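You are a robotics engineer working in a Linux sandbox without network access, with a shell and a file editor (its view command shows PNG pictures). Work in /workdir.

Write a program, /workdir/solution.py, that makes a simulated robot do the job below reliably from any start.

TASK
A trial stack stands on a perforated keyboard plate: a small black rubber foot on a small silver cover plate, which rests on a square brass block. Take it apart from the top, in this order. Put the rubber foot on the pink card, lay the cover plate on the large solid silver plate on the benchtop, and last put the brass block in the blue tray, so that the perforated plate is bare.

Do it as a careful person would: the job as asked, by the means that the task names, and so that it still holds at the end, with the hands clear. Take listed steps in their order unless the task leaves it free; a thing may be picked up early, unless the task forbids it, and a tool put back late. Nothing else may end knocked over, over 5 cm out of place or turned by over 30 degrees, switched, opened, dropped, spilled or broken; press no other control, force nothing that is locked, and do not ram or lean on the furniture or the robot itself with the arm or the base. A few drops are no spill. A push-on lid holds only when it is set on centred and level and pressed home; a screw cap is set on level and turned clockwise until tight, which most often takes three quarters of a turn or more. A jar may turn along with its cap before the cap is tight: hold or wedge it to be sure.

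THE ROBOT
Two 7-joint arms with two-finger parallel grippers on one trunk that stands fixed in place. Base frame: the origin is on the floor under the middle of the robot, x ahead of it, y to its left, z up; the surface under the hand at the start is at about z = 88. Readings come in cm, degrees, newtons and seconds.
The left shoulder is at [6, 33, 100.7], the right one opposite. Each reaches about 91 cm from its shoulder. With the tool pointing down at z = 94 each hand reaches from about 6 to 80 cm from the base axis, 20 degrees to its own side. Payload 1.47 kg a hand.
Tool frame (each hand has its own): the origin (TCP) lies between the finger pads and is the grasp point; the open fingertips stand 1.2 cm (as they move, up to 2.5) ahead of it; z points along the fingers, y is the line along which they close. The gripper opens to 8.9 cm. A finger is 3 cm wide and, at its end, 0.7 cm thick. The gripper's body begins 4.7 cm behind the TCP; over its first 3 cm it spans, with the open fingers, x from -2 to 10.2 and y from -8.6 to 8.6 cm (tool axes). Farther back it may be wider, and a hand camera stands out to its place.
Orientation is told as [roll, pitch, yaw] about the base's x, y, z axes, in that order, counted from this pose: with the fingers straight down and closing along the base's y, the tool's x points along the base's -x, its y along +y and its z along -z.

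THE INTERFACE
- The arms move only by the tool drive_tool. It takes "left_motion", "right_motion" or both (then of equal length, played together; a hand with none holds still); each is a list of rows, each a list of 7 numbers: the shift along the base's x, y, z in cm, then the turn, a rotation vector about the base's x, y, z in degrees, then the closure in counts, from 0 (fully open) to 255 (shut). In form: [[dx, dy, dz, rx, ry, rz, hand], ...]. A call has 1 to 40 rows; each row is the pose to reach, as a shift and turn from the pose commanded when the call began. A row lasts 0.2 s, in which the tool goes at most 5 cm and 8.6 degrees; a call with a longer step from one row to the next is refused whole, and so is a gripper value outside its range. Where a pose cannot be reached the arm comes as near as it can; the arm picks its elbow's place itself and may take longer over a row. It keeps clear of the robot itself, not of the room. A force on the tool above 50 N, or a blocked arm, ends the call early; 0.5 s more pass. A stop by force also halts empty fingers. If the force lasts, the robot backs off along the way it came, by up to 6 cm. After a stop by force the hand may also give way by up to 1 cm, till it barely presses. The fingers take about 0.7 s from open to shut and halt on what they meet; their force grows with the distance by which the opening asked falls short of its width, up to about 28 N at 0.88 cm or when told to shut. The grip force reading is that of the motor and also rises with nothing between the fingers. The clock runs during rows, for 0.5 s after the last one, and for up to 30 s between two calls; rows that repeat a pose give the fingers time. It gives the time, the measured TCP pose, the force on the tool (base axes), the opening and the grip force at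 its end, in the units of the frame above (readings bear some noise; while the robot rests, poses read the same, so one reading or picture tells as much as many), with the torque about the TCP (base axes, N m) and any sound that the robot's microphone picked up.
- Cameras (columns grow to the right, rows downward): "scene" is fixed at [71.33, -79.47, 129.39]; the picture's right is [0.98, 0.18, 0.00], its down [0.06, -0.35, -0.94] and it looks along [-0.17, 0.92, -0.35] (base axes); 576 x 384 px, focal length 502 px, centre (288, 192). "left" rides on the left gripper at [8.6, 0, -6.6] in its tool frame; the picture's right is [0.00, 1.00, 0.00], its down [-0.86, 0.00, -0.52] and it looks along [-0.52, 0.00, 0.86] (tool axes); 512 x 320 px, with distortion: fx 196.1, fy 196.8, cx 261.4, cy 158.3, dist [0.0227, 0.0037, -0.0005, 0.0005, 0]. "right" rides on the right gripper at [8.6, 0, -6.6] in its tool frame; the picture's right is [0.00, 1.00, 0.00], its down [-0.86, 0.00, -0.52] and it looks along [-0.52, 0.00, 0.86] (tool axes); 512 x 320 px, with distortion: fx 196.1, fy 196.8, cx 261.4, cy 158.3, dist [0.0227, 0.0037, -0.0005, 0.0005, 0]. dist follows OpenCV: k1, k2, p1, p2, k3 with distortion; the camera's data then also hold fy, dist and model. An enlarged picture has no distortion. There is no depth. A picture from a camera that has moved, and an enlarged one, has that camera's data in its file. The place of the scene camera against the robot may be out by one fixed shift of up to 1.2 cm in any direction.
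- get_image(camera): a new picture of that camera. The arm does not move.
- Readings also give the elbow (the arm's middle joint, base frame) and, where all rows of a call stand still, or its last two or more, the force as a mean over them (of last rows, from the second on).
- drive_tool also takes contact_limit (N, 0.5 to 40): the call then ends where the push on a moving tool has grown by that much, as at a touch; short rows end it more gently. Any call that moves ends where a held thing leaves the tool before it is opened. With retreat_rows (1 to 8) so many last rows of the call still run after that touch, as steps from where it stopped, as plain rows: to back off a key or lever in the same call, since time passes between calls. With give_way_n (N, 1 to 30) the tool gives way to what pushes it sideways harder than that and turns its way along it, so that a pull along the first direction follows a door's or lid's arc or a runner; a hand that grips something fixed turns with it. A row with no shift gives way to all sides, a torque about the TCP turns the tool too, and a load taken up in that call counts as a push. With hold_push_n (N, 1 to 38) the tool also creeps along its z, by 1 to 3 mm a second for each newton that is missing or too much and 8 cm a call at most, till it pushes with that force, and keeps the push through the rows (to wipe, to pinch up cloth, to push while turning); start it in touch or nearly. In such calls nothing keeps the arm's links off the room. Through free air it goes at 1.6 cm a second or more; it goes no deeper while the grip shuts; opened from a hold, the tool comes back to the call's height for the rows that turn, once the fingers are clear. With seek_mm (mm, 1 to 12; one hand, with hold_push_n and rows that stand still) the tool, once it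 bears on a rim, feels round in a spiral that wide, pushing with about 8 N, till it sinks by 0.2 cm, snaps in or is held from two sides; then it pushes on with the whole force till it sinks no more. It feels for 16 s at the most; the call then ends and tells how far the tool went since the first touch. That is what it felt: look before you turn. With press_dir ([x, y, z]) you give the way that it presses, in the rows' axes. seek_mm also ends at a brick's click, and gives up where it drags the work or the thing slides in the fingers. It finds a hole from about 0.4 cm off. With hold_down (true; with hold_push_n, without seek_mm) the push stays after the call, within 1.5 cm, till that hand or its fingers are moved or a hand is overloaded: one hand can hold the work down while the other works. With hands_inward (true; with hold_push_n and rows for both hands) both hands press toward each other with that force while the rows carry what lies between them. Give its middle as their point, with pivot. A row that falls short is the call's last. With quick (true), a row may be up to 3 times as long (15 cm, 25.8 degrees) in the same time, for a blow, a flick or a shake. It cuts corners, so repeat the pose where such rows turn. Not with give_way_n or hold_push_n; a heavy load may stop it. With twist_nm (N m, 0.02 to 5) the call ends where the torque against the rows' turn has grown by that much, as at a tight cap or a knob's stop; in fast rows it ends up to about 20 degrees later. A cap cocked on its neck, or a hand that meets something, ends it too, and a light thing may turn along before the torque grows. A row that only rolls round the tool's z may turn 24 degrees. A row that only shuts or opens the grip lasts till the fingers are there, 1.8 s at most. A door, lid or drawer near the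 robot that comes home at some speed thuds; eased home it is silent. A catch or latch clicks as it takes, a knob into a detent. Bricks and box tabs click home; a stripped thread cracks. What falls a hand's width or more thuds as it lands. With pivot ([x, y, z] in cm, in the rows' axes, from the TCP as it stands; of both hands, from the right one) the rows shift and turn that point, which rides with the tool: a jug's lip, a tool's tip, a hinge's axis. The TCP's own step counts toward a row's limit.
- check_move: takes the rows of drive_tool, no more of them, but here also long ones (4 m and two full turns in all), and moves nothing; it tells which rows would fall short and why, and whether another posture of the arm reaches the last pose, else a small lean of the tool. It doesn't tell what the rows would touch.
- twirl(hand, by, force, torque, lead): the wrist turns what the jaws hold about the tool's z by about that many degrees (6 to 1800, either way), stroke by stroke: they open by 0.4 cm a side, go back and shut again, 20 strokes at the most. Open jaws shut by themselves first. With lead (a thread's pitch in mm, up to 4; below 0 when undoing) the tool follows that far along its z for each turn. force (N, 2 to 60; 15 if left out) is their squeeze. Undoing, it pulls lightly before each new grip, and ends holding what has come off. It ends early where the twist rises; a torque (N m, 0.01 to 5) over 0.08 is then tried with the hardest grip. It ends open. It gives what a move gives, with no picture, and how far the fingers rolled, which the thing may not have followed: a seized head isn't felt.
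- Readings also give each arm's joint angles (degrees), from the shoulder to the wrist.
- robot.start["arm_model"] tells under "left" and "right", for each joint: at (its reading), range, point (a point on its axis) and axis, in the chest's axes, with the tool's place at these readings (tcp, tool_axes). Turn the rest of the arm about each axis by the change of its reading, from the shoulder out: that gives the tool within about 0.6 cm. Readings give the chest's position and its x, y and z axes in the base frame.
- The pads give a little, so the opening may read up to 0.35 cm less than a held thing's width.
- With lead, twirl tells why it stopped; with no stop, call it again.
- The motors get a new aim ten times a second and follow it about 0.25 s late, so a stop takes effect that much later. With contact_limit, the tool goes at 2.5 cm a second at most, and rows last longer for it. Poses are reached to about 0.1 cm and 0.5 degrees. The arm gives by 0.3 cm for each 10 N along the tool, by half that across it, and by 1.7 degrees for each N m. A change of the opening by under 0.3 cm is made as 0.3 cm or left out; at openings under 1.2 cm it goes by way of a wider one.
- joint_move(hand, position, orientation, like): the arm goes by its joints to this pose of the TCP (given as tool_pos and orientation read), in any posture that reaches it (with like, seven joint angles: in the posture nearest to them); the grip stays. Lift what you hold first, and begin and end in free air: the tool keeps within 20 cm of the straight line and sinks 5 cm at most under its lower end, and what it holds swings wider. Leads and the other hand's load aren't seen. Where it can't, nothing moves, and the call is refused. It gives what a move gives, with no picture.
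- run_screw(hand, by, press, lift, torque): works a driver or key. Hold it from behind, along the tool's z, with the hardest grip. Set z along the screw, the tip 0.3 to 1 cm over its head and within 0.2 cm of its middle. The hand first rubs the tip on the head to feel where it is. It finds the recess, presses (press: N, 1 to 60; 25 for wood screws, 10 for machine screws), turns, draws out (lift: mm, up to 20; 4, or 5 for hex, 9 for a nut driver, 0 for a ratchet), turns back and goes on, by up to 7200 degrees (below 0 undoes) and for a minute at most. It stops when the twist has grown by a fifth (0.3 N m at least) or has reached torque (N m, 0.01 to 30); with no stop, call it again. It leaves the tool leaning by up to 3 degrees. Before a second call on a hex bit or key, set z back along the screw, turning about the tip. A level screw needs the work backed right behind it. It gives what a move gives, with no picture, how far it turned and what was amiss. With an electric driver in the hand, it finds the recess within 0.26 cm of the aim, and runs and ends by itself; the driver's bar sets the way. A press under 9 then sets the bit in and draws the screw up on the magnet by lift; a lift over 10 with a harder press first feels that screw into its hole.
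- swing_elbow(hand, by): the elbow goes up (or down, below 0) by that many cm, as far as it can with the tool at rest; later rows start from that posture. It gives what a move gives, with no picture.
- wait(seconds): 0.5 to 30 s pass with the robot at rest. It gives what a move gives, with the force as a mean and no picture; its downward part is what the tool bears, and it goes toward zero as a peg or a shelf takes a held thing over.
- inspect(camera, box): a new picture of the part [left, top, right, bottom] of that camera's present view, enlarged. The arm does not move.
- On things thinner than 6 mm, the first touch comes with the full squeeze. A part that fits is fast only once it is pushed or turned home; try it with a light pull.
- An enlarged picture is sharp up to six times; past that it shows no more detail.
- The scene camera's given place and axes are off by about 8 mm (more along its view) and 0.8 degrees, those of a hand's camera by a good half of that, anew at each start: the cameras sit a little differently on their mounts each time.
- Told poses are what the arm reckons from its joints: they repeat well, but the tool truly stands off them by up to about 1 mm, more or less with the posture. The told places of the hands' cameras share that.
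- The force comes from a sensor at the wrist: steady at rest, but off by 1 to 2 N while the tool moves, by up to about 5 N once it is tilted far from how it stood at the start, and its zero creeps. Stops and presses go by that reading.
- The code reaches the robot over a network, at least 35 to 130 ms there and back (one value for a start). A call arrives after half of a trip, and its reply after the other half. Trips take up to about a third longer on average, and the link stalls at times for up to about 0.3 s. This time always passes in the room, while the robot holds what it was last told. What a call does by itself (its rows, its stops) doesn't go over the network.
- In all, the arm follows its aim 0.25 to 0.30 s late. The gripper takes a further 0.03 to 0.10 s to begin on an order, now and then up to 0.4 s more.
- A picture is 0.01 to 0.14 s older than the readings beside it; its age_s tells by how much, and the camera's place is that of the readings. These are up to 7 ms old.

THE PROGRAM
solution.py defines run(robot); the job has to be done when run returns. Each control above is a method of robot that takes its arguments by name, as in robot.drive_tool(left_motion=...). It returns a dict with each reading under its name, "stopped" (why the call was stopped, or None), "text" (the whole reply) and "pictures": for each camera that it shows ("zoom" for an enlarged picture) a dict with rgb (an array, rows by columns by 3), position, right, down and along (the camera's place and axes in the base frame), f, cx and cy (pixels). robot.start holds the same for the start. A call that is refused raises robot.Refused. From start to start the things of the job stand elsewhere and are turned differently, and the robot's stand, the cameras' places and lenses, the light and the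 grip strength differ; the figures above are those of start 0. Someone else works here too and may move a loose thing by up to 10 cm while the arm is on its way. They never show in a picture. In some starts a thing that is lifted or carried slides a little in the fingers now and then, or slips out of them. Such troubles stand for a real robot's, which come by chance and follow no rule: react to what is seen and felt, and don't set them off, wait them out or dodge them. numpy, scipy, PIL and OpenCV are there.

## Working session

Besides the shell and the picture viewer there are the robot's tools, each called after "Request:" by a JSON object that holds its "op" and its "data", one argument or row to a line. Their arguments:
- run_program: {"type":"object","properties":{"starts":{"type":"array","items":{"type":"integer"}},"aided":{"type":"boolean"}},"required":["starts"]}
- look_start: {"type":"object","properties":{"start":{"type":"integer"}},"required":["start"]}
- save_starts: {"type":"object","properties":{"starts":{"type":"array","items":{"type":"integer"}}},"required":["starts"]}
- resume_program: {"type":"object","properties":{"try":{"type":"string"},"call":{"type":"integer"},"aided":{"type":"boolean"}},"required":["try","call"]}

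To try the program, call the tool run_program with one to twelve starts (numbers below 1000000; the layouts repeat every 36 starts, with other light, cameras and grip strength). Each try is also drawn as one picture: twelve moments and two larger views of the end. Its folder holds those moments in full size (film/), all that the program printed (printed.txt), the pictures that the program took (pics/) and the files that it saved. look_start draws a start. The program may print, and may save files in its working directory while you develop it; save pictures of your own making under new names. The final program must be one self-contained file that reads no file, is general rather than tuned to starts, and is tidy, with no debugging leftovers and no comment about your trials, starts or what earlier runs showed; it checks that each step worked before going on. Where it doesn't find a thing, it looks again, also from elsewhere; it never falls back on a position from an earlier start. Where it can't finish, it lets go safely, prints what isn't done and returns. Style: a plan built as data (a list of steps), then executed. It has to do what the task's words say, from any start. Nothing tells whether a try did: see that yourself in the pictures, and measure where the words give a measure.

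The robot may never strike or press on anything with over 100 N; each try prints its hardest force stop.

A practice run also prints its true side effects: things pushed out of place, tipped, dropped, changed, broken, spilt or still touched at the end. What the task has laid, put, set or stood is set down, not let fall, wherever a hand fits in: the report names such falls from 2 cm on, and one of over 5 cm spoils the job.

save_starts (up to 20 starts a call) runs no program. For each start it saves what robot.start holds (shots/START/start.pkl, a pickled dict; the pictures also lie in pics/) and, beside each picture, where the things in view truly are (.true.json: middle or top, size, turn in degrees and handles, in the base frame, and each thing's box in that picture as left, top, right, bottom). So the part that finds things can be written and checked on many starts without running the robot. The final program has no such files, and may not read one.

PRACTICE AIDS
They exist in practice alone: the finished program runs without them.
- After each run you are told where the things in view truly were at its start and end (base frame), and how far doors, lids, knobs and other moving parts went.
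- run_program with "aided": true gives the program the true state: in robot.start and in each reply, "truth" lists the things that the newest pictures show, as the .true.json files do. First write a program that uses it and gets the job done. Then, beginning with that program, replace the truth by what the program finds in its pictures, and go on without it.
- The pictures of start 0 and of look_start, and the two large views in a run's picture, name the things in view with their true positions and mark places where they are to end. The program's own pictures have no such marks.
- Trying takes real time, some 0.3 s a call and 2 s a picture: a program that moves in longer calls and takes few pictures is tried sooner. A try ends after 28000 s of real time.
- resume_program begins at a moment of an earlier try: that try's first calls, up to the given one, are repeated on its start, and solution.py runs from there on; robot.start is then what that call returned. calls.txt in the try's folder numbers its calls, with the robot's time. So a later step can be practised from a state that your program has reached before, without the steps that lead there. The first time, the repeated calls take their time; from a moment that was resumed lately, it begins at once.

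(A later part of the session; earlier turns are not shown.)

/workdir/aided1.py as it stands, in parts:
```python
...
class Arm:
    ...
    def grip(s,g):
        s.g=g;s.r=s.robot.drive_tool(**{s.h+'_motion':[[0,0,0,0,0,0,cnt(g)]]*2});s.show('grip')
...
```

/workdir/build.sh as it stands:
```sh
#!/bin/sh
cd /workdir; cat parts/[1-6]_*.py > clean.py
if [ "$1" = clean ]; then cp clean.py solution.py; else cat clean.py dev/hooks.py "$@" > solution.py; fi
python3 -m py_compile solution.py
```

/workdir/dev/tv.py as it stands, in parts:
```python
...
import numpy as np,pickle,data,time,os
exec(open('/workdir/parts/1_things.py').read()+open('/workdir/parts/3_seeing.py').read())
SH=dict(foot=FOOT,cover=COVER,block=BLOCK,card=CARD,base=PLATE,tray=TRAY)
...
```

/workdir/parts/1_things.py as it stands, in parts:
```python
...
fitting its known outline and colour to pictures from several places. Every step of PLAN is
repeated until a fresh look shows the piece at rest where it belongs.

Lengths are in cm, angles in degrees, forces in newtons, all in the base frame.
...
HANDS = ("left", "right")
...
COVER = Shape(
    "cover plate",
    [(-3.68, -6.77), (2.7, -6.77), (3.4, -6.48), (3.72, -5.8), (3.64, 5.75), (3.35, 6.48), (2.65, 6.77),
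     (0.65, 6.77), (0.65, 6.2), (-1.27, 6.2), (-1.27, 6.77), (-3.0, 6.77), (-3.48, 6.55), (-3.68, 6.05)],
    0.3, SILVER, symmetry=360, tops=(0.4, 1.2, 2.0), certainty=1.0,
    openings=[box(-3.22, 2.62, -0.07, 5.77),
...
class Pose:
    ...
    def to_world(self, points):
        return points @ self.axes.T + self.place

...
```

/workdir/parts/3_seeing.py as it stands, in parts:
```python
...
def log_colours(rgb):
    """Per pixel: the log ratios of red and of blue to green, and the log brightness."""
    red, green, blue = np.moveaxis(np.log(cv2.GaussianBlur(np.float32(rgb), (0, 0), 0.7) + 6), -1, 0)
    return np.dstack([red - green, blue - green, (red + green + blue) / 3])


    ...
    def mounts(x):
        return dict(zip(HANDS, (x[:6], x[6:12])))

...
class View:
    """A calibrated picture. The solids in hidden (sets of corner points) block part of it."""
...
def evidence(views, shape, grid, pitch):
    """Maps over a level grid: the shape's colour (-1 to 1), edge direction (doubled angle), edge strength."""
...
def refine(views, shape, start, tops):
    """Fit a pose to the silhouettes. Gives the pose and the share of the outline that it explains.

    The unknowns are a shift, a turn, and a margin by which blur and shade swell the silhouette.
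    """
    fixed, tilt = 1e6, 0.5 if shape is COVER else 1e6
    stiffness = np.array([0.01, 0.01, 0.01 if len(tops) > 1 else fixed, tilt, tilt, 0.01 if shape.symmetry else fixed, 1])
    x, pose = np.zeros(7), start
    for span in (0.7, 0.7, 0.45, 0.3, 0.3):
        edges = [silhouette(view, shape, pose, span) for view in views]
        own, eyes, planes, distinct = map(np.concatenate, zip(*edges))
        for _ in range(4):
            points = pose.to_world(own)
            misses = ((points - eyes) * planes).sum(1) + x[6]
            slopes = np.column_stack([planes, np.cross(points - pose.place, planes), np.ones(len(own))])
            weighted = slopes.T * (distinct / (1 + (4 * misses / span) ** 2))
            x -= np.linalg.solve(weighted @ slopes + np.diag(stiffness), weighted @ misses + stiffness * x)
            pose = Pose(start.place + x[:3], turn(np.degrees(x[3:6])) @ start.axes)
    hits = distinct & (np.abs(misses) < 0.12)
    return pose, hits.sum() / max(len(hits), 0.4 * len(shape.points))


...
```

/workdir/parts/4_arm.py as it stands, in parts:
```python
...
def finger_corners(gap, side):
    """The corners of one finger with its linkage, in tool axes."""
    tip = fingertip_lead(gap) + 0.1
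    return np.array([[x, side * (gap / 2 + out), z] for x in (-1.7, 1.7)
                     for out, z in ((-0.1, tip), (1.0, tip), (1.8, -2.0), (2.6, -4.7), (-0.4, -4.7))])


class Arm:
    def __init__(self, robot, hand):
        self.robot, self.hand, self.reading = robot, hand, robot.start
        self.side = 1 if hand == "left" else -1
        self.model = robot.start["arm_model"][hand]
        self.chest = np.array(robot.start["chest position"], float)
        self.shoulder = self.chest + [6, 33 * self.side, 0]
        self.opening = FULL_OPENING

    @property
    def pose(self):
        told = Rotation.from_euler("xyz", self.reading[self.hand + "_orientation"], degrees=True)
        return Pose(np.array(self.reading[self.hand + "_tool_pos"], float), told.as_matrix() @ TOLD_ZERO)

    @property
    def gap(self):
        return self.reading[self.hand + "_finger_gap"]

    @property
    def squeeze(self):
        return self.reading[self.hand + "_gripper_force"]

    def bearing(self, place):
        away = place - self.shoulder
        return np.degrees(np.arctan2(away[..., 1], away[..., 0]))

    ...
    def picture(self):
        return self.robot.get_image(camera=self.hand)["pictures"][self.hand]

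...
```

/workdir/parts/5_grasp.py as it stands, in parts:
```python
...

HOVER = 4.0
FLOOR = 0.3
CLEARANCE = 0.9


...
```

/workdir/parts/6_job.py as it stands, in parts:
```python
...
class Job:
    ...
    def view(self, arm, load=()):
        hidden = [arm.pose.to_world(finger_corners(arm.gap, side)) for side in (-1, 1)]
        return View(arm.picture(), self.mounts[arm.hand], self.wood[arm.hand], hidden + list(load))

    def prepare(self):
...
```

View /workdir/runs/025_start4/film.png

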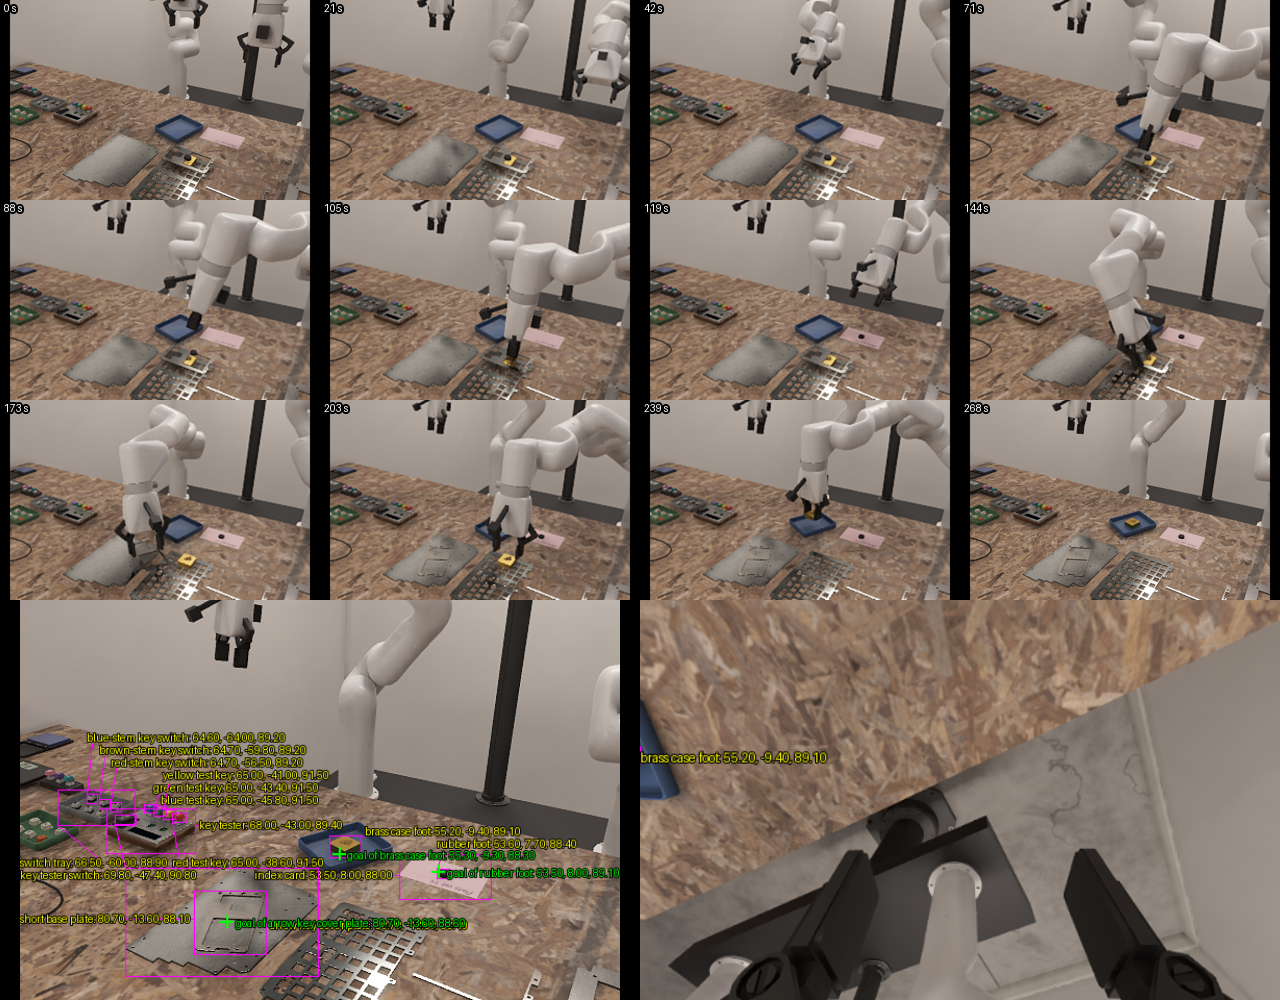

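```bash
cd /workdir && grep -H "dropped brass" runs/025_*/printed.txt; grep "FIND blue" runs/025_start4/log.txt; grep -H "left the tool" runs/0*/log.txt | grep -v 025_ | grep -v "02[123]_" | cut -c1-120; ls runs/025_start23/pics | tail -20
```

```text
runs/025_start0/printed.txt:dropped brass block ([51.4, -10.1, 89.1], 0)
runs/025_start13/printed.txt:dropped brass block ([33.6, 13.6, 89.1], 0)
runs/025_start2/printed.txt:dropped brass block ([55.6, 0.3, 90.7], 0)
runs/025_start22/printed.txt:dropped brass block ([52.6, -4.1, 90.7], 0)
runs/025_start23/printed.txt:dropped brass block ([34.1, -8.9, 89.1], 180)
runs/025_start4/printed.txt:dropped brass block ([62.5, -1.4, 88.7], 0)
runs/025_start5/printed.txt:dropped brass block ([54.4, -29.3, 90.0], 90)
runs/025_start7/printed.txt:dropped brass block ([47.9, -5.9, 90.7], 0)
  FIND blue tray 10 [56.83 -6.03 90.03] yaw 163.4 tilt 0.0 [0.85, 0.57, 0.55] [0.83, 0.46, 0.52]
  FIND blue tray 2 [55.34 -9.33 90.03] yaw 151.0 tilt 0.0 [0.92, 0.58, 0.57] [0.85, 0.56, 0.6]
  FIND blue tray 1 [55.29 -9.31 90.03] yaw 151.1 tilt 0.0 [0.52, 0.45, 0.43] [0.96, 0.79, 0.7]
  FIND blue tray 2 [55.32 -9.34 90.03] yaw 151.3 tilt 0.0 [0.85, 0.5, 0.5] [0.95, 0.76, 0.69]
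runs/007_start12/log.txt:  carry r 115.5 [45.12, -17.84, 94.21] [0.0, 12.2, -171.5] F [0.3, -0.5, 0.0] gap 0.0 21.4 stop
runs/007_start2/log.txt:  lift l 57.3 [76.57, 14.47, 94.13] [-0.1, 11.9, 172.7] F [-0.6, 0.1, 0.2] gap 1.15 0.1 stopped 
runs/007_start7/log.txt:  lift r 103.5 [74.03, -10.41, 93.72] [0.0, 7.9, 179.8] F [0.0, -0.1, 0.0] gap 0.0 20.0 stopped 
runs/007_start8/log.txt:  grip l 56.7 [71.59, 4.33, 93.2] [0.2, 10.0, 168.1] F [-0.2, -0.8, 1.3] gap 1.2 0.0 stopped in 
runs/007_start9/log.txt:  carry l 58.8 [45.72, 7.6, 94.13] [0.3, 0.4, 157.5] F [0.0, 0.6, 0.0] gap 1.21 0.1 stopped in r
runs/008_start5/log.txt:    l 77.7 1 [71.45, -0.66, 93.22] [-59.8  17.9  -0.3] F [0.2, 0.4, 1.4] gap 0.0 17.2  stopped i
runs/008_start7/log.txt:    r 118.3 11 [71.02, -5.31, 93.23] [59.2 11.7 -0.2] F [0.1, 0.0, 0.1] gap 2.6 3.7  stopped in 
runs/008_start7/log.txt:    r 138.3 4 [69.43, -1.09, 93.16] [68.8 19.3  9.8] F [0.0, -0.1, 0.4] gap 4.2 3.4  stopped in 
runs/009_start12/log.txt:    l 122.3 19 [71.57, -4.3, 91.33] [-30.5  15.3   0.2] F [-0.3, -0.3, 0.4] gap 0.0 21.0 T stop
runs/009_start13/log.txt:    l 116.7 3 [61.59, 13.19, 93.11] [-90.7  14.7   0.9] F [-0.3, 0.3, 0.2] gap 4.21 2.8  stoppe
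runs/009_start13/log.txt:    l 141.2 13 [64.53, 6.58, 93.03] [-65.1   9.    0.3] F [-0.2, 0.1, -0.5] gap 0.0 22.5  stopp
runs/009_start13/log.txt:    l 164.3 10 [68.03, 1.75, 93.01] [-48.9  11.9  -1.3] F [0.0, -0.4, 0.1] gap 0.0 22.9  stoppe
runs/009_start8/log.txt:    r 122.2 11 [77.3, -8.49, 93.39] [48.6 33.  -0.2] F [-0.1, -0.2, 0.0] gap 0.0 21.8  stopped i
runs/010_start12/log.txt:    l 117.2 3 [61.61, 13.87, 92.87] [-90.3  14.9   0.6] F [-0.2, -0.4, 0.2] gap 2.84 3.8  stopp
runs/010_start13/log.txt:    l 84.9 10 [53.26, 16.04, 94.35] [-90.1  11.7   0.2] F [-0.2, 0.3, 0.3] gap 0.0 22.5  stoppe
runs/010_start2/log.txt:    l 145.0 17 [69.31, 9.54, 94.33] [-0.9 12.5 -0. ] F [-0.2, -0.4, -0.1] gap 0.0 22.8  stopped 
runs/010_start2/log.txt:    l 166.2 15 [65.74, 7.07, 94.24] [-4.8  6.2  0.1] F [-0.2, 0.0, -0.3] gap 0.0 21.9  stopped i
runs/010_start5/log.txt:    l 80.1 3 [71.37, -0.64, 94.47] [-60.1  17.9   0.1] F [0.0, 0.1, 0.1] gap 0.0 17.3  stopped i
runs/010_start8/log.txt:    r 150.8 24 [65.28, -2.95, 94.52] [-0.2 18.5  0.4] F [0.3, -0.4, 0.1] gap 0.0 19.2  stopped i
runs/016_start2/log.txt:    l 111.0 15 [78.86, 8.03, 93.14] [-61.3  41.3   3.9] F [-0.2, 0.1, -0.4] gap 0.0 22.9  stoppe
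runs/016_start2/log.txt:    l 133.7 13 [81.54, 2.49, 92.91] [-27.6  39.5   0.1] F [-0.6, 0.3, -0.7] gap 0.0 22.6  stoppe
runs/016_start7/log.txt:    l 79.3 16 [52.98, 7.05, 91.83] [-75.1   5.9   0.1] F [0.3, 0.3, 0.2] gap 0.0 20.3  stopped i
runs/016_start8/log.txt:    r 118.0 17 [74.91, -3.55, 93.01] [66.2 33.1 -0.7] F [-0.2, 0.2, 0.4] gap 0.0 21.6  stopped i
runs/016_start8/log.txt:    r 139.3 11 [77.19, -7.79, 93.31] [50.  38.4  7.1] F [0.0, -0.2, 0.2] gap 0.0 23.0  stopped i
runs/016_start8/log.txt:    r 186.0 3 [71.12, 4.38, 94.09] [-0.2 17.8 -0.2] F [0.0, -0.3, -0.3] gap 0.0 17.3  stopped in
runs/017_start18/log.txt:    r 153.8 30 [43.91, -9.54, 93.94] [-0.4  0.2 -0.1] F [0.0, -0.2, -0.4] gap 0.0 21.9  stopped
runs/017_start19/log.txt:    l 82.3 16 [43.73, 13.06, 91.78] [-74.9   6.4   0.4] F [0.4, -0.2, 0.2] gap 0.0 23.0  stoppe
runs/017_start21/log.txt:    l 111.7 5 [69.06, 8.88, 92.99] [-69.  18.  -0.] F [0.0, -0.6, -0.1] gap 4.71 3.3  stopped i
runs/017_start21/log.txt:    l 166.7 30 [56.07, 0.3, 94.06] [-1.  -0.  -0.1] F [-0.2, -0.3, -0.4] gap 0.0 13.2  stopped 
runs/017_start24/log.txt:    l 80.5 16 [52.98, 12.05, 91.97] [-75.1   5.9   0.2] F [-0.1, 0.0, 0.0] gap 0.0 22.2  stoppe
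runs/024_start26/log.txt:    l 166.1 27 [51.18, 7.12, 94.0] [-0.6  0.2 -0.2] F [0.0, 0.1, 0.3] gap 0.0 17.7  E 126.9 j [
runs/024_start27/log.txt:    r 130.5 2 [74.46, -9.23, 93.17] [29.4 25.6  1.1] F [0.0, 0.2, -0.2] gap 5.26 3.4  E 120.41 
runs/024_start34/log.txt:    l 154.6 30 [67.15, -0.89, 94.31] [-13.1  18.3   0.2] F [-0.4, 0.7, 0.2] gap 0.0 22.4  E 119
runs/024_start34/log.txt:    r 179.9 23 [65.61, -3.42, 94.22] [-7.9  9.1  0.5] F [0.1, 0.2, 0.1] gap 0.0 22.1  E 121.9 j
151_right.json
151_right.png
153_right.json
153_right.png
155_right.json
155_right.png
158_right.json
158_right.png
160_right.json
160_right.png
162_right.json
162_right.png
164_right.json
164_right.png
165_zoom.json
165_zoom.png
167_right.json
167_right.png
169_right.json
169_right.png
```

```bash
cd /workdir && cp -r parts parts_bak3 && awk 'length > 120 {print FILENAME": "FNR": "$0}' parts/*.py
```

```text
parts/3_seeing.py: 31:     wood = {hand: np.median([np.median(log_colours(p["rgb"])[:200], axis=(0, 1)) for h, p in shots if h == hand], axis=0)
parts/3_seeing.py: 148:     spectra = np.array([fft.rfft2(evidence(views, shape, np.dstack([x, y, 0 * x + bench + top]), pitch / 2), size, (0, 1))
parts/3_seeing.py: 203:     stiffness = np.array([0.01, 0.01, 0.01 if len(tops) > 1 else fixed, tilt, tilt, 0.01 if shape.symmetry else fixed, 1])
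parts/5_grasp.py: 121:         for spot, heading, lean, roll in itertools.product(grip.spots, grip.headings, range(0, 43, 3), range(-9, 10, 3)):
parts/6_job.py: 45:                 shots.append((arm.hand, arm.picture(), [arm.pose.to_world(finger_corners(arm.gap, s)) for s in (-1, 1)]))
```

```bash
cd /workdir && python3 - <<'E'
import re
def sub(f, a, b):
    s = open(f).read(); assert s.count(a) == 1, (f, a, s.count(a)); open(f, 'w').write(s.replace(a, b))
sub('parts/3_seeing.py', '''    wood = {hand: np.median([np.median(log_colours(p["rgb"])[:200], axis=(0, 1)) for h, p in shots if h == hand], axis=0)
            for hand in HANDS}
''', '''    middles = [(hand, np.median(log_colours(picture["rgb"])[:200], axis=(0, 1))) for hand, picture in shots]
    wood = {hand: np.median([colour for taker, colour in middles if taker == hand], axis=0) for hand in HANDS}
''')
sub('parts/3_seeing.py', '''    spectra = np.array([fft.rfft2(evidence(views, shape, np.dstack([x, y, 0 * x + bench + top]), pitch / 2), size, (0, 1))
                        for top in tops])
''', '''    grids = [np.dstack([x, y, np.full_like(x, bench + top)]) for top in tops]
    spectra = np.array([fft.rfft2(evidence(views, shape, grid, pitch / 2), size, (0, 1)) for grid in grids])
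''')
sub('parts/3_seeing.py', '''    fixed, tilt = 1e6, 0.5 if shape is COVER else 1e6
    stiffness = np.array([0.01, 0.01, 0.01 if len(tops) > 1 else fixed, tilt, tilt, 0.01 if shape.symmetry else fixed, 1])
''', '''    free, fixed = 0.01, 1e6
    tilt = 0.5 if shape is COVER else fixed
    stiffness = np.array([free, free, free if len(tops) > 1 else fixed, tilt, tilt, free if shape.symmetry else fixed, 1])
''')
sub('parts/5_grasp.py', '''        for spot, heading, lean, roll in itertools.product(grip.spots, grip.headings, range(0, 43, 3), range(-9, 10, 3)):
''', '''        for spot, heading, lean, roll in itertools.product(grip.spots, grip.headings, LEANS, ROLLS):
''')
sub('parts/5_grasp.py', '''HOVER = 4.0
FLOOR = 0.3
CLEARANCE = 0.9
''', '''HOVER = 4.0         # over a thing, before the hand comes down on it
FLOOR = 0.3         # the thickness of a container's floor
CLEARANCE = 0.9     # under a carried load
LEANS, ROLLS = range(0, 43, 3), range(-9, 10, 3)    # of the tool, for a grasp
''')
sub('parts/6_job.py', '''                shots.append((arm.hand, arm.picture(), [arm.pose.to_world(finger_corners(arm.gap, s)) for s in (-1, 1)]))
''', '''                shots.append((arm.hand, arm.picture(), arm.fingers))
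''')
sub('parts/6_job.py', '''        hidden = [arm.pose.to_world(finger_corners(arm.gap, side)) for side in (-1, 1)]
        return View(arm.picture(), self.mounts[arm.hand], self.wood[arm.hand], hidden + list(load))
''', '''        return View(arm.picture(), self.mounts[arm.hand], self.wood[arm.hand], arm.fingers + list(load))
''')
sub('parts/4_arm.py', '''    def bearing(self, place):
''', '''    @property
    def fingers(self):
        return [self.pose.to_world(finger_corners(self.gap, side)) for side in (-1, 1)]

    def bearing(self, place):
''')
sub('parts/1_things.py', '''repeated until a fresh look shows the piece at rest where it belongs.
''', '''repeated until a fresh look shows the piece at rest where it belongs; a foot that has landed the
wrong way up is turned back over.
''')
E
awk 'length > 120 {print FILENAME": "FNR": "$0}' parts/*.py; ./build.sh
```

```text
parts/3_seeing.py: 204:     stiffness = np.array([free, free, free if len(tops) > 1 else fixed, tilt, tilt, free if shape.symmetry else fixed, 1])
```

```bash
cd /workdir && python3 - <<'E'
def sub(f, a, b):
    s = open(f).read(); assert s.count(a) == 1, (f, a, s.count(a)); open(f, 'w').write(s.replace(a, b))
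sub('parts/3_seeing.py', '''    tilt = 0.5 if shape is COVER else fixed
    stiffness = np.array([free, free, free if len(tops) > 1 else fixed, tilt, tilt, free if shape.symmetry else fixed, 1])
''', '''    height, yaw = free if len(tops) > 1 else fixed, free if shape.symmetry else fixed
    tilt = 0.5 if shape is COVER else fixed
    stiffness = np.array([free, free, height, tilt, tilt, yaw, 1])
''')
E
awk 'length > 120 {print FILENAME": "FNR": "$0}' parts/*.py; ./build.sh
```

```text
(no output)
```

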